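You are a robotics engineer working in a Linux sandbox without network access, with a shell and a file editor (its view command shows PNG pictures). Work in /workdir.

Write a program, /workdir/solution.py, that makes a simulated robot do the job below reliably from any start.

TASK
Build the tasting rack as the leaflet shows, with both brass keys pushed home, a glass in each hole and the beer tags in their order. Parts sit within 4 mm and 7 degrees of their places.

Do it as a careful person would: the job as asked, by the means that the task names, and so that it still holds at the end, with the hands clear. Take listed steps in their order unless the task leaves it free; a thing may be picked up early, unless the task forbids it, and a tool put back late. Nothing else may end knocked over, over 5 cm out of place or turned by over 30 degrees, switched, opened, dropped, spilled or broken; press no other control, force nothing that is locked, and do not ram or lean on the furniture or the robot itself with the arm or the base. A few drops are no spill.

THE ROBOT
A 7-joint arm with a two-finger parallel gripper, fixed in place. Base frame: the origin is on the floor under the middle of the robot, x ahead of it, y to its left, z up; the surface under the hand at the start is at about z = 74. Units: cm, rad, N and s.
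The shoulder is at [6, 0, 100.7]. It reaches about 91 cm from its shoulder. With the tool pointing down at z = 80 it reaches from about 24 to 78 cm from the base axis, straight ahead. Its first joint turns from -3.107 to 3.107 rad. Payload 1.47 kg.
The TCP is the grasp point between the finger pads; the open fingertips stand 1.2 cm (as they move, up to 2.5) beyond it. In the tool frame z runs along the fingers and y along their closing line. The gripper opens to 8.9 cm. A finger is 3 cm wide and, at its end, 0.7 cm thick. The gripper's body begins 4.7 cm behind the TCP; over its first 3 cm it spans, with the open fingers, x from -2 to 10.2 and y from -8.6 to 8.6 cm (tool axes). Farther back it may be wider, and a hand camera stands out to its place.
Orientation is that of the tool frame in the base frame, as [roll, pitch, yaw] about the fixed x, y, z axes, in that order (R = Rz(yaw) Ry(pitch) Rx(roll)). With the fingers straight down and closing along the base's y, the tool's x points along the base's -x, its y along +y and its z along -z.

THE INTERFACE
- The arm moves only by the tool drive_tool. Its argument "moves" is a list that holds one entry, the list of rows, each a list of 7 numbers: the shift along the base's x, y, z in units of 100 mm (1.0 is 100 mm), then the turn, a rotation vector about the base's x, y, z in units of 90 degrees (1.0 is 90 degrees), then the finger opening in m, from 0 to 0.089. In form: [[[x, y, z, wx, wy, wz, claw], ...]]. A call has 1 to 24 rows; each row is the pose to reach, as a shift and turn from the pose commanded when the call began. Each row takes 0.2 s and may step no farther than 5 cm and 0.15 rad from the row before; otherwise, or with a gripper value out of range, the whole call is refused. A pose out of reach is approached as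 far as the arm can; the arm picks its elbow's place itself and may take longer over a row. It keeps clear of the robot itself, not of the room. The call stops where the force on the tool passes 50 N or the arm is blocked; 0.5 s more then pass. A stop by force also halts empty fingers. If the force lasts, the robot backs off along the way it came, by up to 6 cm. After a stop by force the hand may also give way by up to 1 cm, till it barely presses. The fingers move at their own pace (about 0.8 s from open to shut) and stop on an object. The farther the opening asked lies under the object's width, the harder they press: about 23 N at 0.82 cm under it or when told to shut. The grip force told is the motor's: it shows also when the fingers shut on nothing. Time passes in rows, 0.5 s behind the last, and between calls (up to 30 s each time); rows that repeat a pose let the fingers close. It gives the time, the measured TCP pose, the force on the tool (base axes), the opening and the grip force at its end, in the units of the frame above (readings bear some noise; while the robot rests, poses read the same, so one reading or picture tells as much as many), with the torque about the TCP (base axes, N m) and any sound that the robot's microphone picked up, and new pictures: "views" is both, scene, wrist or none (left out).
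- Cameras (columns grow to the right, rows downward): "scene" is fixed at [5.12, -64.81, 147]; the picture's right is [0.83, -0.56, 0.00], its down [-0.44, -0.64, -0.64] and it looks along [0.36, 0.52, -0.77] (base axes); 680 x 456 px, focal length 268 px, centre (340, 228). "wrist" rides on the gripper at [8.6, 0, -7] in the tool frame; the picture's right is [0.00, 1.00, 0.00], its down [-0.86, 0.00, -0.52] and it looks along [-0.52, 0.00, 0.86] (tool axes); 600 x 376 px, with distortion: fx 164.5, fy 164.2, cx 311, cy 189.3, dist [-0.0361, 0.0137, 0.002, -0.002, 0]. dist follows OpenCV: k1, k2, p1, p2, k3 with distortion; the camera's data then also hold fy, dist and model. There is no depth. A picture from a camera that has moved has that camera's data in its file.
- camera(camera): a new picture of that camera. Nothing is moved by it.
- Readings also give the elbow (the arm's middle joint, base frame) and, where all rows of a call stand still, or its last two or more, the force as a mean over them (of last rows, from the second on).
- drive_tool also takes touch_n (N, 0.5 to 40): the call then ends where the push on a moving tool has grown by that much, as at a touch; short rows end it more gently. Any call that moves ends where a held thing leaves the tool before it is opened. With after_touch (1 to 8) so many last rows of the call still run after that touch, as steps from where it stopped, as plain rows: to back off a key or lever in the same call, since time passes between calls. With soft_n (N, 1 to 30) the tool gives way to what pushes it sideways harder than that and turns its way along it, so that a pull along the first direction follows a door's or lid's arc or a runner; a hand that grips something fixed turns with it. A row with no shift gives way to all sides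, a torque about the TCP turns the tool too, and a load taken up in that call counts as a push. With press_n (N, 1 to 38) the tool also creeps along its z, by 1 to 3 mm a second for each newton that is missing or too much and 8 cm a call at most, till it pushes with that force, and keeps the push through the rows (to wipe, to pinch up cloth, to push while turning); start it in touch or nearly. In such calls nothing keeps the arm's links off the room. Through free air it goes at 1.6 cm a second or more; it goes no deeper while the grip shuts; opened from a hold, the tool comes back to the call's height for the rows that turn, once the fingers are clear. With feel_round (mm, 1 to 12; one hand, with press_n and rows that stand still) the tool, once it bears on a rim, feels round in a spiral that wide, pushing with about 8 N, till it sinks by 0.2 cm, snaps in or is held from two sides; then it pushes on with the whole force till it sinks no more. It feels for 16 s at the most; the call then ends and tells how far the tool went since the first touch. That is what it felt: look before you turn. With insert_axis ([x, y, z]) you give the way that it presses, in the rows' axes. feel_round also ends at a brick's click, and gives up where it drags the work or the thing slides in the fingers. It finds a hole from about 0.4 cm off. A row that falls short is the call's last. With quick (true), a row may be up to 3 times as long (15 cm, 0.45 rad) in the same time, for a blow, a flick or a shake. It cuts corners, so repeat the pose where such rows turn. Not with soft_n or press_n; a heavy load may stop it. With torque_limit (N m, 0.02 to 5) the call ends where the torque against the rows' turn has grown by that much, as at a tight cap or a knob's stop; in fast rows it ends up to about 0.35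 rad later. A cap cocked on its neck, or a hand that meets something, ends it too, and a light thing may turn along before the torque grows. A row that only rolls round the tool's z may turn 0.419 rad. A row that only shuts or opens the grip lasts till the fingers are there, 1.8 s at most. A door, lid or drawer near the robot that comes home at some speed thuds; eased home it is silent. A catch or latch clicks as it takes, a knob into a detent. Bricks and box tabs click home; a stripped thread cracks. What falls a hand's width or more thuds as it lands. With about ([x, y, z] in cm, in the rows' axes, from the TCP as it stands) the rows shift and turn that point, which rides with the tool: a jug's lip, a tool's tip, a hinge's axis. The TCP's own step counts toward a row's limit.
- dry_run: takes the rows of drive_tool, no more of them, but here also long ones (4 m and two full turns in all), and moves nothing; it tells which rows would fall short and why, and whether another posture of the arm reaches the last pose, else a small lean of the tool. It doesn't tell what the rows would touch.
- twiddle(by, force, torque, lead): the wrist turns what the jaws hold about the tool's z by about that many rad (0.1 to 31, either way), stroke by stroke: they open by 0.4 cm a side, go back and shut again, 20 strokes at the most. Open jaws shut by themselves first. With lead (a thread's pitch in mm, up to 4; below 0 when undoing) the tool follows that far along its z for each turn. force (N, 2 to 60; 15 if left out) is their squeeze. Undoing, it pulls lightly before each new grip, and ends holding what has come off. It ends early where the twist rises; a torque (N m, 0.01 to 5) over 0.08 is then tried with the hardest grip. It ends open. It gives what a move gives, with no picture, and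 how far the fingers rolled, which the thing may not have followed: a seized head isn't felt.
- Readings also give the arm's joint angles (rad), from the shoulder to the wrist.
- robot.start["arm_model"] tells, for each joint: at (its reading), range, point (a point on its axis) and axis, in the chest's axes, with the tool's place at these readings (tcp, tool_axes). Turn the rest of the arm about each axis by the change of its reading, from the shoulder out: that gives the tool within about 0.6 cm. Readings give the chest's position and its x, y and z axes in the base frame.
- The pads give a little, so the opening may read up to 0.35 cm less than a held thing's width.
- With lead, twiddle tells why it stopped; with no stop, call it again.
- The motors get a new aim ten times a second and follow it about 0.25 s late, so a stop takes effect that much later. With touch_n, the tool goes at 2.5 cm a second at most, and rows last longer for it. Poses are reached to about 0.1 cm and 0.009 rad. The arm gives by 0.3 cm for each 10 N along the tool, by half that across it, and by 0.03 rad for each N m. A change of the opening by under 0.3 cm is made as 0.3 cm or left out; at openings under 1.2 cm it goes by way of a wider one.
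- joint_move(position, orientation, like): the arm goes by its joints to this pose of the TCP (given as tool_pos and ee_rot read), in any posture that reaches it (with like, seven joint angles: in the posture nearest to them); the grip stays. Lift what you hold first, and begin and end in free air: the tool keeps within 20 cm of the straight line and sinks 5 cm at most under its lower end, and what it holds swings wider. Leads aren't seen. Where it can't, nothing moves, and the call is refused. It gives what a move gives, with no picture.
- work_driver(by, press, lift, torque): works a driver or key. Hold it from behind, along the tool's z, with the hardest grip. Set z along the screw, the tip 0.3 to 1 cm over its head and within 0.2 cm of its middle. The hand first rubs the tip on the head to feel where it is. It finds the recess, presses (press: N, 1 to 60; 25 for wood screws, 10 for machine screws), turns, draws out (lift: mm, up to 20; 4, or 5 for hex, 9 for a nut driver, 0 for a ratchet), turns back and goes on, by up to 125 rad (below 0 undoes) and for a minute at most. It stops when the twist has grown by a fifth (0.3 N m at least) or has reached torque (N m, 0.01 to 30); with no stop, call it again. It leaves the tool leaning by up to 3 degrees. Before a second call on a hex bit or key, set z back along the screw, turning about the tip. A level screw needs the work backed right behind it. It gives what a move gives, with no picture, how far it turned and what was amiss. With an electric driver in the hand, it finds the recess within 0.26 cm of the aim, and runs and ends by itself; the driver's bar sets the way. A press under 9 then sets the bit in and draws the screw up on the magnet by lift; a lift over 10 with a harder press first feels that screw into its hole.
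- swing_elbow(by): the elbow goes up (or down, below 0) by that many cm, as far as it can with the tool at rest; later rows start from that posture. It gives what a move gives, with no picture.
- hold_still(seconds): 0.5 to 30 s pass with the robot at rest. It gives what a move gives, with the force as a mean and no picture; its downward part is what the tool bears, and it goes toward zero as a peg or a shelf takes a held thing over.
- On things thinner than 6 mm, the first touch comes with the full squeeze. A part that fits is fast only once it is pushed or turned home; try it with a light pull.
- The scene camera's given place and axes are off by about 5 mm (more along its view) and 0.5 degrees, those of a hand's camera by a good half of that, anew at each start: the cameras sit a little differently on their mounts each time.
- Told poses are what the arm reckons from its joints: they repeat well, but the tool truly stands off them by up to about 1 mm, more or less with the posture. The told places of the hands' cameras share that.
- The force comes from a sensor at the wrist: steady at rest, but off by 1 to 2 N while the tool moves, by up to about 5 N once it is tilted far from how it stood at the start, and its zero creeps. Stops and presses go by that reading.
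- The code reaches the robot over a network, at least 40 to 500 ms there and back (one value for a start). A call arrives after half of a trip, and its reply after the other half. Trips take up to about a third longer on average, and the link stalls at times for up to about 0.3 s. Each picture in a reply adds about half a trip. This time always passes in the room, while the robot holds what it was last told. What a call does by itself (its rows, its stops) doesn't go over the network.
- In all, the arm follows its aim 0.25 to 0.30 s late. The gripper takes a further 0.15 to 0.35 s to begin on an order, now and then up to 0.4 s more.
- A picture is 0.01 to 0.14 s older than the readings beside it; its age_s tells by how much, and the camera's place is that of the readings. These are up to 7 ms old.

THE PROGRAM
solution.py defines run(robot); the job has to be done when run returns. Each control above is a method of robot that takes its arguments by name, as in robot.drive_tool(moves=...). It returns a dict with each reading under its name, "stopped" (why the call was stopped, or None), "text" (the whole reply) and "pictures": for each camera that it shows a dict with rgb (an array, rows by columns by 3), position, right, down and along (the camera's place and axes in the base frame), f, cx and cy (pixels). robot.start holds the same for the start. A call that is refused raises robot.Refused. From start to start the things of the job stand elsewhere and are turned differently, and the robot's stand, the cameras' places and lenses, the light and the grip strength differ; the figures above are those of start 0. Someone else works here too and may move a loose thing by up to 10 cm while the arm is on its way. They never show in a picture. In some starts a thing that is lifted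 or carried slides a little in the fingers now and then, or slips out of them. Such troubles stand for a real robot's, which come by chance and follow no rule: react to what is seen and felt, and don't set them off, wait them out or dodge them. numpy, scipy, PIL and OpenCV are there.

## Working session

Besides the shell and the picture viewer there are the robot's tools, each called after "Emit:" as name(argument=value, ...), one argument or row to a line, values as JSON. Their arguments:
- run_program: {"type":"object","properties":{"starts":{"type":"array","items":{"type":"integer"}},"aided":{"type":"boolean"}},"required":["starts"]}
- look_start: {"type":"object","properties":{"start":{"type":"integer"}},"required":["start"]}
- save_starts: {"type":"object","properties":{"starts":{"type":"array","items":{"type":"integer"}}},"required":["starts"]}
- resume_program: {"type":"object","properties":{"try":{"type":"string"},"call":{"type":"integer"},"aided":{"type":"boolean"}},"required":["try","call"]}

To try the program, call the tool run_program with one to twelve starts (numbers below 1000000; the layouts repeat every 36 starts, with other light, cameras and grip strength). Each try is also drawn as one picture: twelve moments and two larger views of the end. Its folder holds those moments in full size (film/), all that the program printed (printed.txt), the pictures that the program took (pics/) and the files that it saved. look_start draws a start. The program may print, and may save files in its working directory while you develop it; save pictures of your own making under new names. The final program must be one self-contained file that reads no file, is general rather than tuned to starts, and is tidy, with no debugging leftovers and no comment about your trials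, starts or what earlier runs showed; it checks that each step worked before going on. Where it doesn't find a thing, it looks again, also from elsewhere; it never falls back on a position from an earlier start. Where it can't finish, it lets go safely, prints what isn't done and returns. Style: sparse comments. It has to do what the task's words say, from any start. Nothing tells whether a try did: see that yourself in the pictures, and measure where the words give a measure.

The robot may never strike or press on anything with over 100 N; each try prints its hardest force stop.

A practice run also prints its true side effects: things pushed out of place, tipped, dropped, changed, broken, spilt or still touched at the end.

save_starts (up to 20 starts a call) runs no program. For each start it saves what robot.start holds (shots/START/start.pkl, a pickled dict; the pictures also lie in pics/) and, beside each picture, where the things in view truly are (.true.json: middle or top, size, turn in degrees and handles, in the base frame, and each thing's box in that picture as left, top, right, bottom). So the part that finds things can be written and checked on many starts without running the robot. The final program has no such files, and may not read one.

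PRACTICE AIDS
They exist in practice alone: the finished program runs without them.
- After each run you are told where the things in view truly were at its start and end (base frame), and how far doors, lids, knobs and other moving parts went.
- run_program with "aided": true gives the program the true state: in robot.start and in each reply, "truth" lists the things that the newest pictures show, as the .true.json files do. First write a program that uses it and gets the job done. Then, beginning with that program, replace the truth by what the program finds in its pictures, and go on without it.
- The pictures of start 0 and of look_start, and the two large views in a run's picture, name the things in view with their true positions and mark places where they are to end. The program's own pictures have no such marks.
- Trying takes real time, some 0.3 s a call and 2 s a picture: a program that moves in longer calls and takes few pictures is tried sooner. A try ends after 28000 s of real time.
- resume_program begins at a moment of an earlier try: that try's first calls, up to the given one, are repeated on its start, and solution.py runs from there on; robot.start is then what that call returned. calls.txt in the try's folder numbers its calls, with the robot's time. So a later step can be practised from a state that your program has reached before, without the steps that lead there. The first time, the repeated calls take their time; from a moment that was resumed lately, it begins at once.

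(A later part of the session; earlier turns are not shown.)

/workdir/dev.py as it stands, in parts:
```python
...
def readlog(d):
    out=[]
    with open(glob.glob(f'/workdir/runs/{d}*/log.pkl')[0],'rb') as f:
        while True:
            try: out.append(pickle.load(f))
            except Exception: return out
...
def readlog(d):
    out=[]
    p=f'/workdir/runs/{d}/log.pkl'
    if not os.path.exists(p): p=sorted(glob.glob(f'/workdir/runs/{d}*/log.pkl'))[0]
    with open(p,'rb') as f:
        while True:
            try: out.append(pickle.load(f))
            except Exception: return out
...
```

```bash
cd /workdir && cat src/j_hand.py; cat src/i_grips.py
```

```text
HOVER = 4.5


class Hand:
    """Looks, travels, picks up and sets down."""

    def __init__(self, robot):
        self.arm, self.table = Arm(robot), Table()
        self.planner = Planner(self.arm.joints)
        self.mount, self.tint, self.in_hand, self.grip = np.eye(4), None, None, None
        self.variation = itertools.cycle((0, 0, 0.4, -0.4, -0.4, 0.4))

    def look(self):
        view = self.arm.picture()
        view.pose = view.told @ self.mount
        if self.tint is None:
            self.tint = table_tint([view])
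        view.tint = tints(view.rgb) - self.tint
        return view

    def lookout(self, bearing, distance, height, lean, roll=0.0):
        return self.planner.join(np.array([bearing, distance, height, roll, 0, -lean]))

    def head_for(self, goal, opening=None, **options):
        """Follows a free way; tells whether the arm got to the goal."""
        arm, table, points = self.arm, self.table, hand_points(round(max(self.arm.width, opening or 0), 1))
        if table.held:
            points = np.vstack([points, apply(self.in_hand, table.held.shape.skin)])
        poses = self.planner.route(arm.aim, goal, Cloud(points), Obstacles(table.others()), table.held and table.hazards())
        if poses is None:
            arm.shift(Z * 3, step=0.5, touch_n=5)
            self.check_hold()
            raise Trouble("there is no free way for the hand")
        arm.drive(poses + [goal], opening, **options)
        log("travel", len(poses), self.planner.split(goal), arm.angles, arm.stopped and arm.stopped[:60])
        self.check_hold()
        if arm.stopped and "force" in arm.stopped:
            table.known = False
            raise Trouble("the arm was stopped on its way")
        return np.dot(gap(arm.tool, goal), (1, 10)) < 0.8

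    def travel(self, goal, opening=None, **options):
        """Goes to a pose; where the joints have wound up, they are unwound on the way."""
        arm = self.arm
        if abs(arm.angles[2]) > 0.5 and not self.table.held:
            arm.raise_elbow()
        if not any(self.head_for(goal, opening, **options) for _ in range(2)) or abs(arm.angles[4]) > 2.1:
            self.unwind()
            if not self.head_for(goal, opening, **options):
                raise Trouble("the arm does not get there")

    def unwind(self):
        """Takes the hand high up, if need be leaning it outward, and there brings the joints into their plain posture."""
        arm, (bearing, distance, _, roll) = self.arm, self.planner.split(self.arm.tool)[:4]
        self.head_for(self.lookout(bearing, 40, 110, 0, roll))
        if arm.tool[2, 3] < 100:
            arm.move(self.lookout(bearing, np.clip(distance, 45, 55), 110, 0.7, roll), touch_n=15)
        log("unwind", arm.angles, arm.tool[2, 3])
        arm.settle(self.lookout(bearing, 40, 110, 0))
        self.check_hold()

    def look_from(self, T):
        """A list with the view from a pose, or from nearer the robot; empty if there is no room for the hand."""
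        planner, things = self.planner, Obstacles(self.table.others())
        for back in (0, 4, 8, 12):
            pose = planner.pulled_in(planner.split(T) + (0, -back, back / 2, 0, 0, 0))
            if planner.reaches(pose) and things.clearance(pose, hand_cloud(MAX_WIDTH), 3) > 2.5:
                self.travel(pose, MAX_WIDTH)
                return [self.look()]
        return []

    def look_round(self, spot):
        """Close views of a spot from several sides, a little different each time."""
        bearing, farther = self.arm.joints.bearing(spot) + next(self.variation), 5 * next(self.variation)
        return [view for roll, out in ((-2.3, 8), (-1.1, 10), (0, -5), (1.1, 10), (2.3, 8))
                for view in self.look_from(downward((*spot[:2], TABLE + 17), bearing + roll) @ frame(X * (out + farther)))]

    def recheck(self, views, spot):
        """Marks as lost the loose parts round a spot that are no longer there."""
        for thing in self.table.loose():
            if norm((thing.pos - spot)[:2]) < 22 and self.table.missing(thing, views):
                log("RECHECK", thing.name, thing.pos)
                print("Trouble:", thing.lose("has been moved"))

    def search(self, thing):
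        """Looks for a lost part where it was last, then all round."""
        table, last = self.table, apply(thing.last, thing.shape.middle)
        around = [last + turn(Z * a) @ X * far for far, step in ((20, 60), (36, 40)) for a in degrees(0, 360, step)]
        for spot in [last, last] + [p for p in around if norm((table.top - p)[:, :2]).min() < 6] + [last]:
            views = self.look_round(spot)
            log("dump", "search", table.all.index(thing), spot, log_state(table), [(v.told, v.pose) for v in views], self.tint)
            self.recheck(views, spot)
            if len(views) > 1 and table.locate(thing, views, spot):
                if norm((thing.middle - spot)[:2]) > 7:
                    spot = thing.middle
                    thing.lose("is seen from afar")
                    views = self.look_round(spot) + views[-2:]
                    log("dump", "search", table.all.index(thing), spot, log_state(table), [(v.told, v.pose) for v in views], self.tint)
                    if not table.locate(thing, views, spot):
                        continue
                thing.sure = norm(thing.middle - last) < 0.5
                return
        raise Hopeless(f"the {thing.name} was not found")

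    def check_hold(self):
        arm, thing = self.arm, self.table.held
        if thing and (arm.width < 0.5 * self.grip.hold.width or "left the tool" in (arm.stopped or "")):
            thing.pose, self.table.held = arm.tool @ self.in_hand, None
            raise thing.lose("slipped out of the fingers")

    def merit(self, T, opening, obstacles):
        """How good a pose is for gripping or letting go; -inf where it won't do."""
        above = T @ frame(-Z * HOVER)
        if not all(self.planner.reaches(P) for P in (T, above, shifted(T, Z * 2))):
            return -np.inf
        stretch, bend = self.arm.joints.stretch(T), self.arm.joints.bend(T)
        if bend < LEAST_BEND:
            return -np.inf
        room = min(obstacles.clearance(P, hand_cloud(opening), 1.5) for P in (T, above))
        if room < 0.12 or (hand_points(opening) @ T[2, :3]).min() + T[2, 3] < TABLE + 0.05:
            return -np.inf
        return room - 0.1 * abs(self.planner.split(T)[3]) - 0.4 * max(0, stretch - 63, 20 - stretch) - 3 * max(0, 0.25 - bend)

    def plan_grip(self, thing, goals, holds=None, among=None, least=-np.inf):
        """The best grip that serves both for picking the part and for setting it down at one of the goals."""
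        things, best = Obstacles(among or self.table.others(thing)), None
        for lean, hold in itertools.product(LEANS, holds or HOLDS[thing.shape]):
            cost = 3 * abs(lean) + hold.cost
            if least > 3 - cost:
                continue
            G = hold.tool(lean)
            picks = np.array([self.merit(thing.pose @ S @ G, hold.open, things) for S in hold.turns])
            if picks.max() + 1.5 - cost <= least:
                continue
            for goal in goals:
                puts = np.array([self.merit(goal @ S @ G, hold.loose, things) for S in hold.turns])
                merits = picks[:, None] + puts - cost - 0.5 * (len(picks) == 2) * (1 - np.eye(len(picks)))
                i, k = np.unravel_index(merits.argmax(), merits.shape)
                if merits[i, k] > least:
                    least = merits[i, k]
                    best = Grip(least, thing, hold, G, hold.turns[i], inv(goals[0]) @ goal @ hold.turns[k])
        return best

    def plan_pinch(self, thing, side, among, spin=0.0):
        """A grip on a fallen part, and a pose on the given side in which to set it down; spin turns the grip round a glass."""
        things, picks, S = Obstacles(among or self.table.others(thing)), [], flat(0, 0, 0, spin)
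        for firm, hold, G in pinches(thing.shape, [up @ S[:3, :3] for up in (thing.pose[2, :3], side[2])]):
            if len(picks) < 60:
                merit = self.merit(thing.pose @ S @ G, hold.open, things)
                picks += [(firm + 0.6 * min(merit, 0.8), hold, S @ G)] * int(merit > -np.inf)
        if not picks:
            return None
        righting = pinches(thing.shape, [side[2], Z])[:1] if side[2, 2] < 0.9 else []
        for goals in self.table.resting_places(thing, side, thing.middle):
            for score, hold, G in sorted(picks, key=lambda c: -c[0])[:10]:
                merits = [sum(self.merit(goal @ T, h.open, things) for _, h, T in [(score, hold, G)] + righting) for goal in goals]
                if max(merits) > 0:
                    return Grip(score, thing, hold, G, np.eye(4), np.eye(4)), goals[np.argmax(merits)]

    def plan_move(self, thing, among=None):
        """A grip and a free place for standing a part upright, or else for laying it so that this can be done next."""
        if thing.pose[2, 2] > 0.9:
            for goals in self.table.resting_places(thing, SIDES[0], thing.middle):
                goals = goals[:1] if thing.shape is GLASS else goals
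                grip = self.plan_grip(thing, goals, HOLDS[thing.shape] + KEY_TOP_HOLDS * (thing.shape is KEY), among)
                if grip:
                    return grip, goals[0] @ grip.put_turn
        sides = [SIDES[0]] + sorted(RESTS[thing.shape], key=lambda side: -side[2] @ thing.pose[2, :3]) * (not thing.upright)
        spins = (0, 0.25, -0.25, 0.5, -0.5) if thing.shape is GLASS else (0,)
        return next(filter(None, (self.plan_pinch(thing, side, among, spin) for spin in spins for side in sides)), None)

    def plan_drag(self, thing, among=None):
        """A pose with the shut fingertips on a part, and a level shift that gives the part more room."""
        things, itself = Obstacles(among or self.table.others(thing)), Obstacles([thing])
        body, foot = apply(thing.pose, thing.shape.surface(0.8, 0.25)), np.r_[thing.middle[:2], TABLE]
        least, shifts = min(things.nearest(body).min(), 0.1) - 0.1, []
        for angle in yaw_of(self.table.paddle.pose) + degrees(0, 360, 10):
            line = np.arange(25)[:, None] * (turn(Z * angle) @ X)
            free = np.cumprod([things.nearest(body + d).min() > least and norm(self.table.top - foot - d).min() < 3 for d in line])
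            gains = handiness(foot + line, things, (4, 9)) - 0.1 * norm(line)
            shifts += [(gain, d) for gain, d in zip((gains - gains[0]) * free, line) if gain > 0.5]
        presses = []
        for heading, lean in itertools.product(degrees(0, 360, 22.5), (0, 0.3, -0.3, 0.6, -0.6, 0.9)):
            tips = apply(downward((0, 0, 0), heading, lean), hand_points(0))
            low = tips[tips[:, 2] < tips[:, 2].min() + 0.05].mean(0)
            poses = (downward(point - low + Z * 0.5, heading, lean) for point in body[np.argsort(norm(body - foot - 9 * Z))[:40:2]])
            T = next((T for T in poses if itself.clearance(T, hand_cloud(0), 1) > 0 and self.merit(T, 0, things) > -np.inf), None)
            presses += [] if T is None else [(abs(lean) + 0.5 * norm((T[:3, 3] + low - foot)[:2]) - 0.3 * self.merit(T, 0, things), T)]
        for (_, shift), (_, T) in itertools.product(sorted(shifts, key=lambda c: -c[0]), sorted(presses, key=lambda c: c[0])[:8]):
            if all(self.merit(shifted(T, shift * s), 0, things) > -np.inf for s in np.linspace(1, 0, int(norm(shift)) + 1)):
                return thing, T, shift

    def sight(self, thing, view):
        """Finds a part exactly, from just above it."""
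        table = self.table
        if thing.shape is GLASS and thing.upright:
            score, pose = rim_near(view, thing.pose)
            log("rim", score, (pose - thing.pose)[:3, 3])
            thing.pose = pose if score > 0.5 else thing.pose
            return score > 0.5
        if thing.base is table.block:
            table.known = table.track(table.block, [view], table.group(table.block), spread=NEARLY)
            return table.known and table.track(thing, [view], share=0.45, least=10, spread=(.07, .07, .01, 1e-4, 1e-4, .01),
                                               reaches=(2, 1.5, 1.5))
        if thing.upright:
            return table.track(thing, [view], least=15, spread=(.3, .3, 1e-3, 1e-4, 1e-4, .1))
        return table.track(thing, [view], least=15, spread=(.1, .1, .02, .005, .005, .02), reaches=(3, 2, 1.5, 1.5))

    def watch_glasses(self, view):
        """Makes sure that no glass has left its spot, or has turned up near the hand."""
        table, spot = self.table, self.arm.tool[:3, 3]
        glasses = [t for t in table.loose() if t.shape is GLASS and t.upright]
        rims = [p[:3, 3] for score, p in table.rims([view], Plan(TABLE + GLASS_HEIGHT, 0.15, spot - 17, spot + 17)) if score > 0.55]
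        strange = [p for p in rims if all(norm(p - t.pos) > 1 for t in glasses)]
        for glass in glasses:
            suspect = any(norm(p - glass.pos) < 12 for p in strange) and not (glass.sure or table.shows_rim(view, glass))
            if suspect or table.missing(glass, [view]):
                log("WATCH", suspect, strange)
                raise glass.lose("has been moved")

    def pick(self, grip):
        arm, table, thing, self.grip = self.arm, self.table, grip.thing, grip
        log("pick", thing.name, thing.pos, grip.merit, grip.hold.width, self.planner.split(thing.pose @ grip.pick_turn @ grip.tool))
        thing.pose = thing.pose @ grip.pick_turn
        hover, care = thing.pose @ grip.tool @ frame(-Z * HOVER), {}
        if thing.shape is not GLASS and any(t.base is None and norm(t.pos - thing.pos) < 22 for t in table.glasses):
            self.travel(self.planner.pulled_in(self.planner.split(shifted(hover, Z * 8))), grip.hold.open)
            self.watch_glasses(self.look())
            care = {"touch_n": 6}
        self.travel(hover, grip.hold.open, **care)
        view = self.look()
        self.watch_glasses(view)
        if not (self.sight(thing, view) or thing.sure):
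            raise thing.lose("is no longer where it was")
        T, thing.sure = thing.pose @ grip.tool, False
        arm.move(T @ frame(-Z * (HOVER - 0.5)))
        arm.move(T, step=0.5, touch_n=6)
        if gap(arm.tool, T)[0] < 0.35:
            arm.grip(0)
        log("grip", arm.width, arm.force, gap(arm.tool, T))
        if abs(arm.width - grip.hold.width) > grip.hold.slack:
            arm.grip(grip.hold.open)
            self.back_off()
            raise thing.lose("was not gripped properly")
        self.in_hand, table.held = inv(grip.tool), thing
        arm.drive([shifted(arm.aim, Z * up) for up in (0.5, 1, 1.5, 2, 2.7, 3.5)])
        if Obstacles(table.others()).nearest(apply(arm.tool @ self.in_hand, thing.shape.skin)).min() < 0:
            arm.shift(Z * 3, step=1, touch_n=8)
        log("lift", arm.width, arm.force, arm.stopped)
        self.check_hold()

    def inspect(self, view):
        """Measures how the part really sits in the fingers; a leg or tag, seen edge on, shows only larger shifts."""
        thing, held = self.table.held, inv(view.pose) @ self.arm.tool
        if thing.shape is not GLASS:
            fit = Fit([Sight(view, thing.shape, lambda x: held @ nudge(x) @ self.in_hand, masked=thing.shape is DECK)],
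                      (0.1, 0.05, 0.05, 0.005, 0.01, 0.005), (3, 2, 1.5, 1.5))
            log("inhand", thing.name, fit.x, fit.share, fit.matches)
            if thing.shape in (DECK, KEY) or norm(fit.x[:3]) > 0.14:
                self.in_hand = nudge(fit.x) @ self.in_hand

    def lower(self, T, step=0.25, touch=4):
        """Lowers the held part to a little below a pose or to a touch; gives the height that is left."""
        self.arm.move(shifted(T, -Z * 0.45), step=step, touch_n=touch)
        log("lower", (self.arm.tool - T)[:3, 3], self.arm.force, self.arm.stopped and self.arm.stopped[:30])
        self.check_hold()
        return (self.arm.tool - T)[2, 3]

    def release(self):
        arm, thing = self.arm, self.table.held
        thing.pose, thing.base, self.table.held = arm.tool @ self.in_hand, None, None
        arm.grip(self.grip.hold.loose)
        return thing

    def back_off(self):
        self.arm.move(self.arm.aim @ frame(-Z * HOVER), step=1.5)

    def set_down(self, pose):
        """Sets the held part on the table, and checks that it stays as it was put."""
        self.travel(shifted(pose @ inv(self.in_hand), Z * 3))
        self.inspect(self.look())
        T = pose @ inv(self.in_hand)
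        self.arm.move(shifted(T, Z * 2.8))
        self.lower(T, 0.2, 3)
        thing = self.release()
        self.back_off()
        thing.pose, view = pose, self.look()
        if thing.shape is KEY and thing.upright:
            score, pose = key_at([view], thing.pos, self.table.opaque(thing))
            thing.pose = pose if score > 0.45 else thing.pose
        if not self.sight(thing, view):
            raise thing.lose("did not stay as it was put")

    def put_away(self):
        """Stands the held part on the table, so that it can be gripped afresh."""
        table, things, spot = self.table, Obstacles(self.table.others()), self.arm.tool[:3, 3]
        for side in (SIDES[0], (self.arm.tool @ self.in_hand)[:3, :3]):
            for goals in table.resting_places(table.held, side, spot):
                merits = [self.merit(goal @ inv(self.in_hand), self.grip.hold.loose, things) for goal in goals]
                if max(merits) > 0:
                    return self.set_down(goals[np.argmax(merits)])
        raise Trouble(f"there is no room to set the {table.held.name} down")

    def carry(self, grip, pose):
        self.pick(grip)
        self.set_down(pose)
        return grip.thing

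    def drag(self, thing, T, shift):
        """Presses lightly on a part with shut fingers and draws it along."""
        arm = self.arm
        self.travel(T @ frame(-Z * HOVER), 0)
        arm.move(T, step=0.5, touch_n=3)
        arm.move(shifted(T, -Z * 1.0), step=0.15, touch_n=2.5)
        start = arm.aim
        arm.drive([shifted(start, shift * s - Z * 0.1) for s in np.linspace(0, 1, int(2 * norm(shift)) + 2)], touch_n=10)
        log("drag", shift, (start - T)[:3, 3], (arm.aim - start)[:3, 3], arm.force, arm.stopped)
        thing.pose = shifted(thing.pose, 0.6 * (arm.aim - start)[:3, 3])
        self.back_off()
        thing.lose("has been drawn away")

    def relay(self, thing):
        """Brings a part to where there is room for the hand, or else takes away a part that is in the way of that."""
        table = self.table
        movable = [t for t in table.others(thing, table.deck) if t in table.parts and (t.base is not table.paddle or t.shape in (TAG, GLASS))]
        near = sorted(movable, key=lambda t: norm(t.middle - thing.middle))
        for plan, action in ((self.plan_move, self.carry), (self.plan_drag, self.drag)):
            move = plan(thing)
            if move:
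                return action(*move)
            if plan(thing, table.others(thing, *near)):
                freeing = [t for t in near[:4] if plan(thing, table.others(thing, t))]
                move = next(filter(None, map(self.plan_move, freeing + near[:4])), None)
                if move:
                    return self.carry(*move)
        raise thing.lose("cannot be reached")


class Hold:
    """Jaws for a part of some width: how far the measured width may differ, and their play to take it and to let it go."""

    def __init__(self, width, slack=0.35, play=2.0, loose=1.2):
        self.width, self.slack = width, slack
        self.open, self.loose = round(width + play, 1), round(width + min(loose, play), 1)


class TopHold(Hold):
    """A hold on an upright part: where and how deep the pads bite, and how low the tips may go."""

    def __init__(self, width, heading, bite, depth, floor, turns, corner=0.0, cost=0.0, **jaws):
        super().__init__(width, **jaws)
        self.heading, self.bite, self.depth, self.floor, self.corner, self.cost = heading, bite, depth, floor, corner, cost
        self.turns = [flat(0, 0, 0, 2 * np.pi * k / turns) for k in range(turns)]

    def tool(self, lean):
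        """The tool's pose in the part's frame."""
        back = (self.corner * np.clip(lean / 0.5, -1, 1), 0, self.depth - tip_depth(self.width))
        T = downward(self.bite, self.heading, lean) @ frame(back)
        return shifted(T, Z * max(0, self.floor - apply(T, hand_points(self.width))[:, 2].min()))


HOLDS = {LEG: [TopHold(1.2, np.pi / 2, (0, 0, 6.0), 1.6, 4.2, 2), TopHold(3.0, 0, (0, 0, 6.0), 1.4, 4.2, 2, cost=1.0)],
         TAG: [TopHold(0.7, 0, (0, 0, 3.2), 1.3, 1.7, 2), TopHold(4.6, np.pi / 2, (0, 0, 3.7), 0.5, 2.0, 2, cost=1.5, loose=0.7),
               TopHold(0.7, 0, (0, 0, 3.2), 1.3, 2.0, 2, cost=2.0, play=1.0)],
         DECK: [TopHold(6.0, 0, (0, 0, -0.45), 0.5, -0.95, 2)],
         KEY: [TopHold(1.4, heading, (1.05, 0, 1.25), 0.9, 0.35, 1, 0.7) for heading in (0, np.pi)],
         GLASS: [TopHold(5.2, 0, (0, 0, GLASS_HEIGHT), 2.0, 0, 24)]}
KEY_TOP_HOLDS = [TopHold(1.6, heading, (1.05, 0, 1.5), 0.6, 1.0, 1, 0.9, 0.5 + 0.5 * abs(np.sin(2 * heading)),
                         slack=0.6, play=2.2, loose=1.6) for heading in degrees(0, 360, 22.5)]
LEANS = [0] + [s * a for a in (0.15, 0.3, 0.45, 0.6, 0.72, 0.85) for s in (1, -1)] + [0.95, 1.05]
Grip = collections.namedtuple("Grip", "merit thing hold tool pick_turn put_turn")

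# For fallen parts: the boxes whose faces take the pads, each with its closing axis, and the sides that a part rests on.
PADS = {KEY: [(axis, KEY.boxes[0]) for axis in range(3)] + [(0, np.array([(-1.75, -0.4, 0), (1.75, 0.4, 0.8)]))],
        LEG: [(axis, box) for axis in (0, 1) for box in LEG.boxes[:2]] + [(2, LEG.boxes[0])],
        TAG: [(axis, TAG.boxes[0]) for axis in range(3)],
        GLASS: [(0, np.array([(-2.4, -0.3, 3), (2.4, 0.3, 9.2)]))],
        DECK: []}
RESTS = {KEY: SIDES[2:5], LEG: SIDES[2:6], TAG: SIDES[2:6], GLASS: [GLASS_LYING], DECK: []}


def pinches(shape, ups):
    """Holds and tool poses that keep the hand off the table with each of ups pointing up; the firmest come first."""
    body, found = shape.surface(0.3), []
    for axis, (lo, hi) in PADS[shape]:
        across, centre = np.eye(3)[axis], (lo + hi) / 2
        hold, narrow = (Hold(round((hi - lo)[axis], 1), 0.5, play) for play in (2.1, 1.0))
        hand = np.vstack([hand_points(hold.width), hand_points(hold.open)])
        margin = np.interp(hand[:, 2], (-4, -1), (0.6, 0.13))
        face = np.stack(np.meshgrid(*[[0] if k == axis else np.arange(lo[k] + 0.05, hi[k], 0.1) - centre[k] for k in range(3)]), -1)
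        proud = (np.abs((body - centre) @ across) > hold.width / 2 + 0.05) & (shape is not GLASS)
        for angle, side in itertools.product(degrees(0, 360, 5), (across, -across)):
            ahead = turn(across * angle) @ np.eye(3)[axis - 1]
            R, steep = np.c_[np.cross(side, ahead), side, ahead], -np.array(ups) @ ahead
            if steep.min() < 0.48:
                continue
            room = np.array([(hand @ R.T @ up - margin).min() + centre @ up - (body @ up).min() for up in ups])
            local, pad, tip = (body - centre) @ R, face.reshape(-1, 3) @ R, tip_depth(hold.width)
            for aside in np.arange(-4, 4.1, 0.4):
                in_way = local[proud & (np.abs(local[:, 0] - aside) < 1.7), 2]
                depth = min(((room + aside * np.array(ups) @ R[:, 0]) / steep).min(), local[:, 2].min() + 3.8,
                            in_way.min(initial=9) - tip - 0.2, pad[:, 2].max() - tip + 0.3)
                bite = pad[(np.abs(pad[:, 0] - aside) < 1.25) & (np.abs(pad[:, 2] - depth - tip + 1.25) < 1.25)]
                if len(bite) >= 20:
                    firm = min(len(bite), 150) ** 0.5 / 6 - 0.1 * norm(centre + R @ bite.mean(0) - shape.middle) + steep.min()
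                    G = frame(centre + R @ (aside, 0, depth), R)
                    found += [(firm, hold, G), (firm - 1.5, narrow, G)]
    return sorted(found, key=lambda c: -c[0])
```

```bash
cd /workdir && cat src/h_table.py; cat src/e_arm.py
```

```text
TAG_TINTS = {"pilsner": (-0.48, 0.07), "wheat": (0.88, 0.21), "pale ale": (1.28, 0.19), "amber": (1.06, -0.25),
             "stout": (0.33, -0.02)}
WIDELY, NEARLY = (1, 1, 1e-3, 1e-4, 1e-4, 0.08), (0.3, 0.3, 0.03, 1e-4, 1e-4, 0.02)
HALF_TURN = flat(0, 0, 0, np.pi)


def handiness(spots, obstacles, heights):
    """How well the hand gets at spots: they should be clear of other things, and at a fair distance from the robot."""
    room = np.min([obstacles.nearest(spots + Z * height) for height in heights], 0)
    return np.minimum(room, 13) - np.maximum(0, np.abs(norm(spots[:, :2]) - 55) - 16)


class Table:
    """What is where, as far as the pictures have shown."""

    def __init__(self):
        self.paddle, self.deck, self.block = Thing("paddle", PADDLE), Thing("deck", DECK), Thing("block", BLOCK)
        self.leaflet = Thing("leaflet", LEAFLET)
        self.legs, self.keys = [Thing("leg", LEG) for _ in range(2)], [Thing("key", KEY) for _ in range(2)]
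        self.tags = [Thing(beer + " tag", TAG) for beer in TAG_TINTS]
        self.glasses = [Thing("glass", GLASS) for _ in range(5)]
        self.parts = self.legs + [self.deck] + self.keys + self.tags + self.glasses
        self.all = [self.paddle, self.block, self.leaflet] + self.parts
        self.held, self.top, self.known = None, None, False

    def others(self, *things):
        return [t for t in self.all if t.pose is not None and t is not self.held and t not in things]

    def opaque(self, *things):
        return [t for t in self.others(*things) if t.shape is not GLASS]

    def loose(self):
        return [t for t in self.others() if t in self.parts and t.base is None]

    def group(self, thing):
        """The thing and all that stands in it."""
        return [thing] + [t for t in self.others() if t.base is thing]

    def fit(self, things, views, spread=WIDELY, reaches=(5, 3, 2, 1.5, 1.5), extra=()):
        """Fits things that move as one; gives the fit and that move. spread is in the base's axes."""
        centre = frame(things[0].pos)

        def move(x):
            return centre @ nudge(x) @ inv(centre)

        sights = [Sight(v, t.shape, lambda x, back=inv(v.pose), pose=t.pose: back @ move(x) @ pose,
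                        solids_in(v, self.opaque(t), 0.02) + list(extra)) for v in views for t in things]
        fit = Fit(sights, spread, reaches)
        log("fit", things[0].name, fit.x, fit.share, fit.matches)
        return fit, move(fit.x)

    def track(self, thing, views, by=None, share=0.6, least=25, **options):
        """Updates a thing's pose, and that of all in it, if the pictures bear it out."""
        fit, move = self.fit(by or [thing], views, **options)
        if fit.share < share or fit.matches < least:
            return False
        self.relocate(thing, move @ thing.pose)
        return True

    def relocate(self, thing, pose):
        if thing.pose is not None:
            for part in self.group(thing)[1:]:
                part.pose = pose @ inv(thing.pose) @ part.pose
        thing.pose = pose

    def choose(self, thing, views, poses):
        """Takes the pose at which the edges of the thing and of all in it match best."""
        found = []
        for pose in poses:
            self.relocate(thing, pose)
            fit, move = self.fit([t for t in self.group(thing) if t.shape is not GLASS], views, reaches=(7, 5, 3, 2, 1.5, 1.5))
            found.append((fit.share * (fit.matches > 40), move @ pose))
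            if found[-1][0] > 0.85:
                break
        share, pose = max(found, key=lambda c: c[0], default=(0, None))
        if pose is not None:
            self.relocate(thing, pose)
        return share > 0.55

    def sort_block(self, views):
        """Tells by the tags' colours which way round the block stands and which tag is which."""
        def tint(pose, point):
            values = [v.at(apply(pose, [point]), v.tint) for v in views]
            return np.median([t[0] for t, seen in values if seen[0]] or [(9, 9, 9)], 0)[:2]

        found = []
        for pose in (self.block.pose, self.block.pose @ HALF_TURN):
            seen = np.array([tint(pose, (3.05, 4.2 * k, 3.0)) for k in range(-2, 3)])
            cost = norm((np.array(list(TAG_TINTS.values()))[:, None] - seen) * (1, 2))
            order = linear_sum_assignment(cost)[1]
            found.append((cost[range(5), order].sum(), pose, order))
        cost, pose, order = min(found, key=lambda c: c[0])
        log("tags", order, [c[0] for c in found])
        if cost < 1.5:
            self.block.pose = pose
            homes = [(-4, -5, 0), (-4, 5, 0)] + [(3.05, 4.2 * (k - 2), -1.1) for k in order]
            for part, home in zip(self.legs + self.tags, homes):
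                part.pose, part.base = pose @ frame(home), self.block
        return cost < 1.5

    def find_block(self, views):
        poses = [pose for _, pose in spot_block(views)]
        if self.tags[0].pose is None:
            return self.choose(self.block, views, poses) and self.sort_block(views)
        return self.choose(self.block, views, [self.block.pose] + [p @ S for p in poses for S in (np.eye(4), HALF_TURN)])

    def rims(self, views, plan):
        """Scores and poses of what looks like glasses standing on the table."""
        return [(score, p) for score, p in spot_glasses(views, plan, 8) if Obstacles([self.paddle]).nearest(p[None, :3, 3])[0] > 1]

    def shows_rim(self, view, glass):
        rim = apply(glass.pose, GLASS.P[GLASS.P[:, 2] == GLASS_HEIGHT])
        ahead = rim.mean(0) - view.pose[:3, 3]
        seen = view.at(rim, view.tint)[1] & ~hidden(apply(inv(view.pose), rim), solids_in(view, self.opaque(), 0.3))
        return seen.mean() > 0.9 and norm(ahead) < 40 and unit(ahead)[2] < -0.3

    def missing(self, thing, views):
        """Whether the views show that a part is not where it is thought to be."""
        if thing.sure:
            return False
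        if thing.shape is GLASS and thing.upright:
            return max((rim_near(v, thing.pose)[0] for v in views if thing.base or self.shows_rim(v, thing)), default=1) < 0.3
        fit, _ = self.fit([thing], views, (.1, .1, .05, .01, .01, .01), (3, 2, 1.5))
        return fit.samples > 20 and (fit.share < 0.4 or norm(fit.x[:3]) > 0.25)

    def find_loose(self, views):
        """Finds the glasses by their rims, and the keys by colour and edges; tells whether all were found."""
        for thing in self.glasses + self.keys:
            thing.pose = None
        rims = self.rims(views, Plan(TABLE + GLASS_HEIGHT, 0.2))
        brass = spot_keys(views, self.opaque(), Plan(TABLE + 0.9, 0.33), 2)
        brass = [(0.5 * (score + self.match(self.keys[0], views, [(0, pose)])[0]), pose) for score, pose in brass]
        log("loose", np.array([c[0] for c in rims]), np.array([c[0] for c in brass]))
        for things, found, least in ((self.glasses, rims, 0.45), (self.keys, brass, 0.38)):
            poses = [pose for score, pose in sorted(found, key=lambda c: -c[0]) if score > least and norm(pose[:2, 3]) < 100]
            poses = [p for k, p in enumerate(poses) if all(gap(p, better)[0] > 2.2 for better in poses[:k])]
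            for thing, pose in zip(things, poses):
                thing.pose = pose
        return all(t.pose is not None for t in self.glasses + self.keys)

    def match(self, thing, views, guesses, hull=None):
        """The best score and pose that guesses lead to; each guess comes with how far it may tilt."""
        found, reaches = [], (7, 5, 4, 3, 2, 1.5) if thing.shape is DECK else (5, 3, 2, 1.5, 1.5)
        twins, grains = [t for t in self.others(thing) if t.shape is thing.shape], thing.shape.surface(0.7, 0.25)
        for tilt, guess in guesses:
            thing.pose = guess
            fit, move = self.fit([thing], views, (0.3, 0.3, 0.3, tilt + 1e-4, tilt + 1e-4, 0.1), reaches)
            pose, thing.pose = move @ guess, None
            middle = apply(pose, thing.shape.middle)
            votes = hull.rate(pose[None, :3, :3], middle[None])[0] if hull else 0
            taken = bool(twins) and (Obstacles(twins).nearest(apply(pose, grains)) < 0).mean() > 0.2
            found.append((fit.share * min(1, fit.matches / 40) + votes - 0.3 * tilt - taken, pose))
        return max(found, key=lambda c: c[0])

    def locate(self, thing, views, spot):
        """Finds a lost part near a spot, however it lies; tells whether it did."""
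        shape, others, known = thing.shape, self.others(thing), [(0.03, thing.last)]
        least, found = {GLASS: 0.55, DECK: 0.8}.get(shape, 0.7), []
        if shape is GLASS:
            for score, pose in spot_glasses(views, Plan(TABLE + GLASS_HEIGHT, 0.12, spot - 17, spot + 17), 6):
                if score > 0.45 and Obstacles(others).nearest(apply(pose, [Z * 3])) > 1.8:
                    thing.pose = pose
                    return True
        if shape is DECK:
            found.append((*self.match(thing, views, known + [(0.05, p) for p in spot_fallen_deck(views, spot, yaw_of(thing.last))]), None))
        else:
            for centre in Hull(views, thing, others, spot, 15, 0.5).likeliest(3):
                hull = Hull(views, thing, others, centre, shape.size / 2 + 1.5, shape.size / 40)
                guesses = known + [(0.1 * k, p) for k in (0, 1) for p in hull.poses(centre, k)]
                found.append((*self.match(thing, views, guesses, hull), hull))
                if found[-1][0] > least + 0.15:
                    break
        score, pose, hull = max(found, key=lambda c: c[0])
        log("first", score)
        for shakes in np.random.default_rng(0).normal(size=(3, 14, 6)) * np.repeat([0.3, 1.6 / shape.size], 3):
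            if least - 0.25 < score < least + 0.25:
                shakes = np.r_[shakes, np.eye(6)[3:] * np.pi / 2]
                guesses = [(0.1, pose @ frame(shape.middle) @ nudge(shake) @ frame(-shape.middle)) for shake in shakes]
                score, pose = max((score, pose), self.match(thing, views, guesses, hull), key=lambda c: c[0])
        log("locate", thing.name, score, apply(pose, shape.middle), pose[2, :3])
        if score > least:
            thing.pose = levelled(shape, oriented(shape, pose, views, others))
        return score > least

    def map_top(self, views):
        """Notes the spots that lie well within the table's edges."""
        plan, things = Plan(TABLE, 1.0), Obstacles(self.others())
        top = (plan.mean(views, is_table) > 0.6) | (np.array([things.nearest(row) for row in plan.points]) < 1.5)
        top = cv2.morphologyEx(top.astype(np.uint8), cv2.MORPH_CLOSE, np.ones((7, 7), np.uint8))
        self.top = plan.points[cv2.erode(top, np.ones((9, 9), np.uint8)) > 0]

    def hazards(self):
        """A function that tells how unwise it is to carry something over spots: 0 over bare table, most over a glass."""
        top, things = cKDTree(self.top[:, :2]), Obstacles(self.others(self.deck))
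        delicate = Obstacles([self.leaflet] + [t for t in self.loose() if t.shape is GLASS])

        def hazard(xy):
            spots = np.c_[xy, np.full(len(xy), TABLE + 1)]
            return ramp(things.nearest(spots), 5, 1) + 2 * ramp(delicate.nearest(spots), 6, 2) + 3 * ramp(top.query(xy)[0], 0, 3)

        return hazard

    def resting_places(self, thing, side, near):
        """For each of the spots with most room for the hand, the poses in which a part can lie there on a side."""
        spots, obstacles, shape = self.top, Obstacles(self.others(thing)), thing.shape
        cost = 0.06 * norm(spots - near) - handiness(spots, obstacles, (1, 9))
        lying, top, chosen = frame((0, 0, 0), side) @ frame(-shape.middle), cKDTree(spots[:, :2]), []
        lying[2, 3] -= apply(lying, shape.skin)[:, 2].min()

        def fits(pose):
            points = apply(pose, shape.skin)
            return obstacles.nearest(points).min() > 1.5 and top.query(points[:, :2])[0].max() < 3

        for spot in spots[np.argsort(cost)][:2500]:
            if len(chosen) < 8 and all(norm(spot - other) > 5 for other in chosen):
                poses = list(filter(fits, (flat(*spot, yaw) @ lying for yaw in degrees(0, 360, 30))))
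                if poses:
                    chosen.append(spot)
                    yield poses


DOWN = np.diag([1.0, -1, -1])
MAX_WIDTH = 8.9


class Trouble(Exception):
    """A step did not work out."""


class Hopeless(Exception):
    """The job cannot be finished."""


def downward(pos, heading, lean=0.0):
    """Tool pose with the camera on the heading's side and the fingers leaning that way."""
    return frame(pos, turn(Z * heading) @ turn(-Y * lean) @ DOWN)


def between(A, B, s):
    return frame(A[:3, 3] + s * (B - A)[:3, 3], turn(s * turn_of(B @ inv(A))) @ A[:3, :3])


def gap(A, B):
    return norm((A - B)[:3, 3]), 2 * np.arcsin(min(1, norm((A - B)[:3, :3].ravel()) / 8 ** 0.5))


class Arm:
    """Moves by absolute poses. aim is the commanded pose, tool the measured one."""

    def __init__(self, robot):
        self.robot, self.joints, self.offset = robot, Kinematics(robot.start), np.eye(4)
        self.note(robot.start)
        self.aim, self.aim_known, self.opening = self.tool, False, min(self.width, MAX_WIDTH)

    def note(self, reply):
        self.stopped, self.width, self.angles = reply["stopped"], reply["gripper_width"], np.array(reply["joint angles"])
        self.reading = frame(reply["tool_pos"], Rotation.from_euler("xyz", reply["ee_rot"]).as_matrix())
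        self.tool = frame((self.reading + self.offset)[:3, 3], (self.offset @ self.reading)[:3, :3])

    def drive(self, poses, opening=None, **options):
        """Runs through the poses; tells whether it got to the last one."""
        if opening is not None:
            self.opening = float(np.clip(opening, 0, MAX_WIDTH))
        for first in range(0, len(poses), 24):
            part, start = poses[first:first + 24], self.aim
            rows = [[*(T - start)[:3, 3] / 10, *turn_of(T @ inv(start)) / (np.pi / 2), self.opening / 100] for T in part]
            self.note(self.robot.drive_tool(moves=[np.array(rows).tolist()], **options))
            self.aim = part[-1]
            if self.stopped:
                line = [between(a, b, s) for a, b in zip([start] + part, part) for s in np.linspace(0, 1, 21)]
                self.aim = min(line, key=lambda T: np.dot(gap(T, self.tool), (1, 10)))
            off = gap(self.aim, self.tool)
            if off[0] > 0.6 or off[1] > 0.05:
                self.aim, self.aim_known = self.tool, False
                return False
            if self.stopped:
                return False
        return True

    def move(self, goal, step=4.0, opening=None, wait=0, **options):
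        far, angle = gap(self.aim, goal)
        count = int(max(1, np.ceil(far / step), np.ceil(angle / 0.14)))
        poses = [between(self.aim, goal, k / count) for k in range(1, count + 1)]
        return self.drive(poses + [goal] * wait, opening, **options)

    def shift(self, d, step=4.0, **options):
        return self.move(shifted(self.aim, d), step, **options)

    def grip(self, opening):
        self.drive([self.aim], opening)

    def settle(self, goal):
        """Goes to a pose by the joints, which puts the elbow up and fixes the commanded pose."""
        angles = self.joints.solve(goal)
        if angles is None:
            return False
        try:
            self.note(self.robot.joint_move(position=goal[:3, 3].tolist(), like=angles.tolist(),
                                            orientation=Rotation.from_matrix(goal[:3, :3]).as_euler("xyz").tolist()))
        except self.robot.Refused:
            return False
        self.aim_known = not self.stopped
        self.aim = goal if self.aim_known else self.tool
        return self.aim_known

    def raise_elbow(self):
        try:
            self.note(self.robot.swing_elbow(by=30))
        except self.robot.Refused:
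            pass
        log("elbow", self.angles, self.stopped, gap(self.aim, self.tool))

    def picture(self):
        """A wrist picture; its pose is finer than the tool's reading, and so corrects it."""
        view = View(self.robot.camera(camera="wrist")["pictures"]["wrist"], self.width)
        self.tool = view.told @ inv(MOUNT)
        self.offset = frame((self.tool - self.reading)[:3, 3], (self.tool @ inv(self.reading))[:3, :3])
        self.aim, self.aim_known = between(self.aim, self.tool, 0.6 if self.aim_known else 1), True
        return view
```

```bash
cd /workdir && for d in runs/02[0-5]_*; do tail -12 $d/notes.txt | grep "fit key" | awk -v d=$d '{gsub(/[\[\]]/," "); printf "%s %.3f %s\n", d, sqrt($4*$4+$5*$5), $(NF-1)}'; done | sort -k2 -n | tail -12; grep -h -B3 " slide " runs/02[0-5]_*/notes.txt | grep lower | grep None | awk '{gsub(/[\[\]]/," "); print $5}' | sort -n | tail -8; cat dev.py
```

```text
runs/025_start105 0.048 0.917
runs/024_start87 0.050 0.569
runs/024_start95 0.051 0.759
runs/025_start105 0.055 0.951
runs/025_start97 0.055 1.0
runs/025_start101 0.056 0.759
runs/024_start88 0.057 0.948
runs/023_start67 0.061 0.986
runs/025_start103 0.062 0.672
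runs/024_start89 0.063 0.902
runs/024_start91 0.087 0.976
runs/025_start96 0.155 0.638
-0.393
-0.391
-0.39
-0.389
-0.387
-0.376
-0.368
-0.287
import json,pickle,glob,os,sys
for _f in ('a_base','b_parts','c_fit','c2_shapes','d_kin','e_arm','f_find','f2_hull','g_plan','h_table','i_grips','j_hand','k_build'):
    exec(open(f'/workdir/src/{_f}.py').read())
def loadpic(path):
    c=json.load(open(path+'.json')); c['rgb']=cv2.imread(path+'.png')[:,:,::-1].copy(); return c
def draw(fit,zoom=3,crop=True,only=None):
    ims={}
    for s,idx,uv,n,off,w in fit.detail:
        if id(s.view) not in ims:
            im=s.view.rgb[:,:,::-1].astype(np.uint8).copy()
            cs,_=cv2.findContours(1-s.view.free,cv2.RETR_LIST,cv2.CHAIN_APPROX_NONE); cv2.drawContours(im,cs,-1,(255,0,255),1)
            ims[id(s.view)]=[cv2.resize(im,None,fx=zoom,fy=zoom,interpolation=cv2.INTER_CUBIC),[]]
        im,pts=ims[id(s.view)]
        for p,o,ww in zip(uv,off,w):
            q=(p+.5)*zoom-.5; pts.append(q)
            cv2.circle(im,tuple(np.round(q*16).astype(int)),12,(0,255,0) if abs(o)<.7 and ww>.1 else (0,0,255),-1,cv2.LINE_AA,4)
    out=[]
    for im,pts in ims.values():
        if crop:
            lo=np.maximum(np.min(pts,0)-15*zoom,0).astype(int); hi=(np.max(pts,0)+15*zoom).astype(int); im=im[lo[1]:hi[1],lo[0]:hi[0]]
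        out.append(im)
    return out
def sheet(ims,path='v/a.png',W=1900):
    rows=[];cur=[];w=0
    for im in ims:
        im=im[:,:W]
        if w+im.shape[1]>W: rows.append(cur);cur=[];w=0
        cur.append(im);w+=im.shape[1]
    rows.append(cur)
    R=[]
    for r in rows:
        h=max(i.shape[0] for i in r); x=np.hstack([np.pad(i,((0,h-i.shape[0]),(0,0),(0,0))) for i in r]); R.append(x)
    W=max(x.shape[1] for x in R)
    cv2.imwrite('/workdir/'+path,np.vstack([np.pad(x,((0,0),(0,W-x.shape[1]),(0,0))) for x in R]))
np.set_printoptions(precision=3,suppress=True,linewidth=170)
def readlog(d):
    out=[]
    with open(glob.glob(f'/workdir/runs/{d}*/log.pkl')[0],'rb') as f:
        while True:
            try: out.append(pickle.load(f))
            except Exception: return out
def tool_of(o): return frame(o['tool_pos'],Rotation.from_euler('xyz',o['ee_rot']).as_matrix())
def readlog(d):
    out=[]
    p=f'/workdir/runs/{d}/log.pkl'
    if not os.path.exists(p): p=sorted(glob.glob(f'/workdir/runs/{d}*/log.pkl'))[0]
    with open(p,'rb') as f:
        while True:
            try: out.append(pickle.load(f))
            except Exception: return out
def pics_of(L,cam='wrist'): return {n:o['pictures'][cam] for n,name,kw,o,dt in L if isinstance(o,dict) and cam in (o.get('pictures') or {})}
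def bgr(p,z=1,box=None):
    im=np.array(p['rgb'] if isinstance(p,dict) else p.rgb)[:,:,::-1].astype(np.uint8)
    if box: im=im[box[1]:box[3],box[0]:box[2]]
    return cv2.resize(im,None,fx=z,fy=z,interpolation=cv2.INTER_CUBIC)
def label(im,t):
    im=im.copy(); cv2.putText(im,str(t),(4,16),0,.55,(0,0,255),2); return im
def dimfit(items,x0,spread,reaches=(4,3,2,1.5,1.5,1.2)):
    """items: (view, shape_fn(x), place(x), solids(x), masked)"""
    x=np.array(x0,float); x0=x.copy(); prior=1/np.array(spread,float)**2
    for reach in reaches:
        J,r,w,det=[],[],[],[]; cache={}
        def sh(fn,k):
            if (fn,k) not in cache: cache[fn,k]=fn(x+(np.eye(len(x))[k]*1e-5 if k>=0 else 0))
            return cache[fn,k]
        for v,fn,pl,so,ma in items:
            s=sh(fn,-1); T=pl(x); idx,uv,n=visible_edges(v,s,T,so(x),ma)
            if not len(idx): continue
            off,con=seek_edges(v,uv,n,reach); jac=np.zeros((len(idx),len(x)))
            for k in range(len(x)):
                s2=sh(fn,k)
                if len(s2.P)!=len(s.P): s2=s
                jac[:,k]=((v.pixels(apply(pl(x+np.eye(len(x))[k]*1e-5),s2.P[idx]))-uv)*n).sum(1)/1e-5
            J.append(jac); r.append(off); w.append(np.clip((con-.5)/2,0,1)); det.append((Sight(v,s,None),idx,uv,n,off,w[-1]))
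        J,r,w=np.vstack(J),np.concatenate(r),np.concatenate(w); dx=np.zeros(len(x))
        for sc in np.geomspace(reach,max(.35,reach/5),6):
            W=w/(1+((r-J@dx)/sc)**2)**2; H=(J.T*W)@J+np.diag(prior); dx=np.linalg.solve(H,(J.T*W)@r-prior*(x-x0))
        x=x+dx
    class F: pass
    f=F(); f.x=x; f.detail=det; f.error=np.sqrt(np.diag(np.linalg.inv(H))); f.share=((np.abs(r-J@dx)<.7)&(w>.1)).mean(); return f
def calib(V,Tp,Td):
    mk=lambda v,T,o:(lambda x: inv(v.told@nudge(x[:6]))@T@flat(x[o],x[o+1],x[6],x[o+2]))
    S=[Sight(v,PADDLE,mk(v,Tp,7)) for v in V]+[Sight(v,DECK,mk(v,Td,10)) for v in V]
    f=Fit(S,[.3]*3+[.008]*3+[.05]+[1,1,.1]*2,reaches=(5,4,3,2,1.5,1.5))
    for v in V: v.pose=v.told@nudge(f.x[:6])
    return f
def tr(L,name): return [t for t in L[0][3]['truth'] if t['name']==name]
def tpose(t,z,dx=0): return flat(t['centre'][0],t['centre'][1],z,np.radians(t['yaw']))@frame((dx,0,0))
def survey(s):
    L=readlog(f'008_start{s}'); V=[View(p,8.89) for p in pics_of(L).values()]
    from tab import truth
    T=truth(s)
    for t in L[0][3]['truth']:
        if not any(np.allclose(t['centre'],u['centre'],atol=.15) for u in T.get(t['name'],[])): T.setdefault(t['name'],[]).append(t)
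    calib(V,tpose(T['flight paddle'][0],76.1,-3.3),tpose(T['glass deck'][0],75.2))
    return L,V,T
def cached():
    D=pickle.load(open('/workdir/survey.pkl','rb')); out={}
    base=pics_of(readlog('008_start0'))[2]
    for s,(V,T) in D.items():
        W=[]
        for rgb,told,pose in V:
            v=View(dict(base,rgb=rgb),8.89); v.told,v.pose=told,pose; W.append(v)
        t0=table_tint(W[1:3])
        for v in W: v.tint=tints(v.rgb)-t0
        out[s]=(W,T)
    return out
def log(*a): pass
def dumps(run):
    out=[]
    with open(f'/workdir/runs/{run}/dumps.pkl','rb') as f:
        while True:
            try: out.append(pickle.load(f))
            except Exception: return out
def drops(run):
    base=next(iter(pics_of(readlog(run)).values())); out=[]; L={n:o for n,_,_,o,_ in readlog(run)}
    for n,kind,*d in dumps(run):
        if kind!='drop': continue
        name,idx,dropped,state,V,tint,truth,where=d; W=[]
        for rgb,told,pose in V:
            v=View(dict(base,rgb=rgb),8.89); v.told,v.pose=told,pose; v.tint=tints(v.rgb)-tint; W.append(v)
        table=Table()
        for t,(nm,pose,bs) in zip(table.all,state): t.pose=pose; t.base={'paddle':table.paddle,'block':table.block}.get(bs)
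        tn={'key':'brass key','leg':'rack leg','deck':'glass deck','glass':'flight glass'}.get(name,name)
        c=[t for t in L[n]['truth'] if t['name']==tn]
        out.append((name,table,table.all[idx],dropped,W,min(c,key=lambda t:norm(np.array(t['centre'][:2])-dropped[:2,3])) if c else None,where))
    return out
class Stop(BaseException): pass
class Fake:
    Refused=type('Refused',(Exception,),{})
    def __init__(s,run,last): s.L=readlog(run); s.start=s.L[0][3]; s.n=0; s.last=last
    def __getattr__(s,name):
        def call(**kw):
            s.n+=1
            if s.n>s.last: raise Stop
            assert s.L[s.n][1]==name,(s.n,name,s.L[s.n][1]); return s.L[s.n][3]
        return call
def state_of(table): return [(t.pose,t.base and t.base.name,t.last) for t in table.all],table.top
def table_of(state):
    table=Table(); table.top=state[1]
    for t,(pose,bs,last) in zip(table.all,state[0]): t.pose,t.last=pose,last; t.base={'paddle':table.paddle,'block':table.block}.get(bs)
    return table
def views_of(run,V,tint):
    P=pics_of(readlog(run)); out=[]
    for told,pose in V:
        p=min(P.values(),key=lambda p:norm(np.array(p['position'])-told[:3,3])+norm(np.array(p['right'])-told[:3,0]))
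        v=View(p,8.89); v.pose=pose; v.tint=tints(v.rgb)-tint; out.append(v)
    return out
def searches(run):
    L={n:o for n,_,_,o,_ in readlog(run)}
    for n,kind,*d in dumps(run):
        if kind=='search':
            idx,spot,state,V,tint=d; table=table_of(state); thing=table.all[idx]
            tn={'key':'brass key','leg':'rack leg','deck':'glass deck','glass':'flight glass'}.get(thing.name,thing.name)
            known=[o.middle for o in table.others(thing) if o.name==thing.name]
            c=[t for m in range(n-8,n+1) for t in L[m].get('truth',[]) if t['name']==tn and all(norm(k-t['centre'])>1.5 for k in known)]
            yield n,table,thing,views_of(run,V,tint),spot,c[-1] if c else None
log_state=state_oftail: cannot open 'runs/021_start72/notes.txt' for reading: No such file or directory
tail: cannot open 'runs/021_start73/notes.txt' for reading: No such file or directory
tail: cannot open 'runs/021_start74/notes.txt' for reading: No such file or directory
tail: cannot open 'runs/021_start75/notes.txt' for reading: No such file or directory
tail: cannot open 'runs/021_start76/notes.txt' for reading: No such file or directory
tail: cannot open 'runs/021_start77/notes.txt' for reading: No such file or directory
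tail: cannot open 'runs/021_start78/notes.txt' for reading: No such file or directory
tail: cannot open 'runs/021_start79/notes.txt' for reading: No such file or directory
tail: cannot open 'runs/021_start80/notes.txt' for reading: No such file or directory
tail: cannot open 'runs/021_start81/notes.txt' for reading: No such file or directory
tail: cannot open 'runs/021_start82/notes.txt' for reading: No such file or directory
tail: cannot open 'runs/021_start83/notes.txt' for reading: No such file or directory
```

```bash
cd /workdir && cat > q40.py <<'E'
exec(open('/workdir/dev.py').read())
L=readlog('025_start96')
for n,name,kw,o,dt in L:
    if 121<=n<=134:
        rows=kw.get('moves',[[None]])[0]
        print(n,name,{k:v for k,v in kw.items() if k!='moves'},len(rows),None if rows[0] is None else np.array(rows[-1])*[10,10,10,1.57,1.57,1.57,100],o.get('time_s'),o.get('tool_pos'),o.get('wrist_force'),(o.get('stopped') or '')[:150])
        if n in(128,130,131,133): print('     ',o['text'][:400])
E
OMP_NUM_THREADS=1 python3 q40.py
```

```text
121 swing_elbow {'by': 30} 1 None 257.4 [31.98, 25.32, 80.64] [0.4, -1.5, -0.3] 
122 drive_tool {} 8 [ 0.054 -4.539  0.726  0.613 -0.001 -0.001  3.4  ] 259.8 [31.98, 20.82, 81.35] [0.1, -0.3, -0.3] 
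123 camera {'camera': 'wrist'} 1 None None None None 
124 drive_tool {} 1 [ 0.024 -0.052 -0.487  0.    -0.003  0.003  3.4  ] 261.1 [32.05, 20.74, 80.79] [0.0, -0.4, -0.6] 
125 drive_tool {'touch_n': 6} 9 [-0.  -0.  -4.   0.   0.   0.   3.4] 263.6 [32.05, 20.74, 76.85] [0.1, -0.3, -0.3] 
126 drive_tool {} 1 [0. 0. 0. 0. 0. 0. 0.] 265.1 [32.04, 20.74, 76.85] [0.2, -0.5, -0.3] 
127 drive_tool {} 6 [0.  0.  3.5 0.  0.  0.  0. ] 267.0 [32.08, 20.73, 80.33] [0.1, -0.2, -1.0] 
128 drive_tool {} 21 [ 22.015 -34.412   5.831   0.      0.      0.012   0.   ] 272.2 [54.04, -13.68, 86.12] [0.2, -0.4, -0.8] 
      time_s: 272.2
tool_pos: [54.04, -13.68, 86.12]
ee_rot: [3.138, 0.005, 1.581]
wrist_force: [0.2, -0.4, -0.8]
torque: [0.05, 0.03, 0.0]
gripper_width: 1.4
grip_force: 28.0
joint angles: [-0.072, 0.23, -0.213, 2.082, 0.061, 0.829, -1.902]
elbow: [17.59, -1.9, 127.99]
joints allow a turn about the tool's z of: [5.585, -1.222]
chest position: [-0.01, 0.01, 100.68]
chest axes: [[1.0, 0.0, 0.0], [0.0, 1.
129 camera {'camera': 'wrist'} 1 None None None None 
130 drive_tool {} 1 [ 0.019  0.062 -0.265  0.001  0.002  0.005  0.   ] 273.5 [54.16, -13.58, 85.94] [0.3, -0.5, -0.5] 
      time_s: 273.5
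tool_pos: [54.16, -13.58, 85.94]
ee_rot: [-3.14, -0.002, 1.59]
wrist_force: [0.3, -0.5, -0.5]
torque: [0.06, 0.03, 0.0]
gripper_width: 1.4
grip_force: 27.5
joint angles: [-0.075, 0.241, -0.209, 2.073, 0.068, 0.836, -1.915]
elbow: [17.89, -1.99, 127.9]
joints allow a turn about the tool's z of: [5.585, -1.222]
chest position: [-0.01, 0.01, 100.68]
chest axes: [[1.0, 0.0, 0.0], [0.0, 1
131 drive_tool {'touch_n': 3} 7 [-0.    0.   -1.25  0.    0.    0.    0.  ] 276.5 [54.1, -13.6, 84.78] [0.4, -0.4, -0.5] 
      time_s: 276.5
tool_pos: [54.1, -13.6, 84.78]
ee_rot: [-3.14, -0.002, 1.59]
wrist_force: [0.4, -0.4, -0.5]
torque: [0.06, 0.07, 0.0]
gripper_width: 1.4
grip_force: 27.8
joint angles: [-0.077, 0.26, -0.206, 2.086, 0.073, 0.805, -1.918]
elbow: [18.42, -2.0, 127.7]
joints allow a turn about the tool's z of: [5.585, -1.222]
chest position: [-0.01, 0.01, 100.68]
chest axes: [[1.0, 0.0, 0.0], [0.0, 1.0, 
132 drive_tool {} 1 [-0.     0.     0.223  0.     0.     0.     0.   ] 277.4 [54.11, -13.6, 84.97] [0.1, -0.3, -0.6] 
133 drive_tool {'touch_n': 4} 15 [-0.024  1.45   0.     0.     0.     0.     0.   ] 281.3 [54.04, -12.43, 85.01] [0.1, -2.4, -0.4] stopped in row 15: the force on the tool changed by as much as was asked; the commanded pose now lies on the row's line, as far along as the tool got
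      time_s: 281.3
tool_pos: [54.04, -12.43, 85.01]
ee_rot: [-3.14, 0.0, 1.59]
wrist_force: [0.1, -2.4, -0.4]
torque: [0.0, 0.0, -0.01]
gripper_width: 1.4
grip_force: 27.8
joint angles: [-0.061, 0.244, -0.199, 2.1, 0.065, 0.806, -1.89]
elbow: [18.0, -1.81, 127.89]
joints allow a turn about the tool's z of: [5.585, -1.222]
chest position: [-0.01, 0.01, 100.68]
chest axes: [[1.0, 0.0, 0.0], [0.0, 1.0, 0.
134 drive_tool {} 1 [0.  0.  0.  0.  0.  0.  2.6] 282.8 [54.05, -12.4, 85.0] [0.1, -0.5, -0.2] 
```

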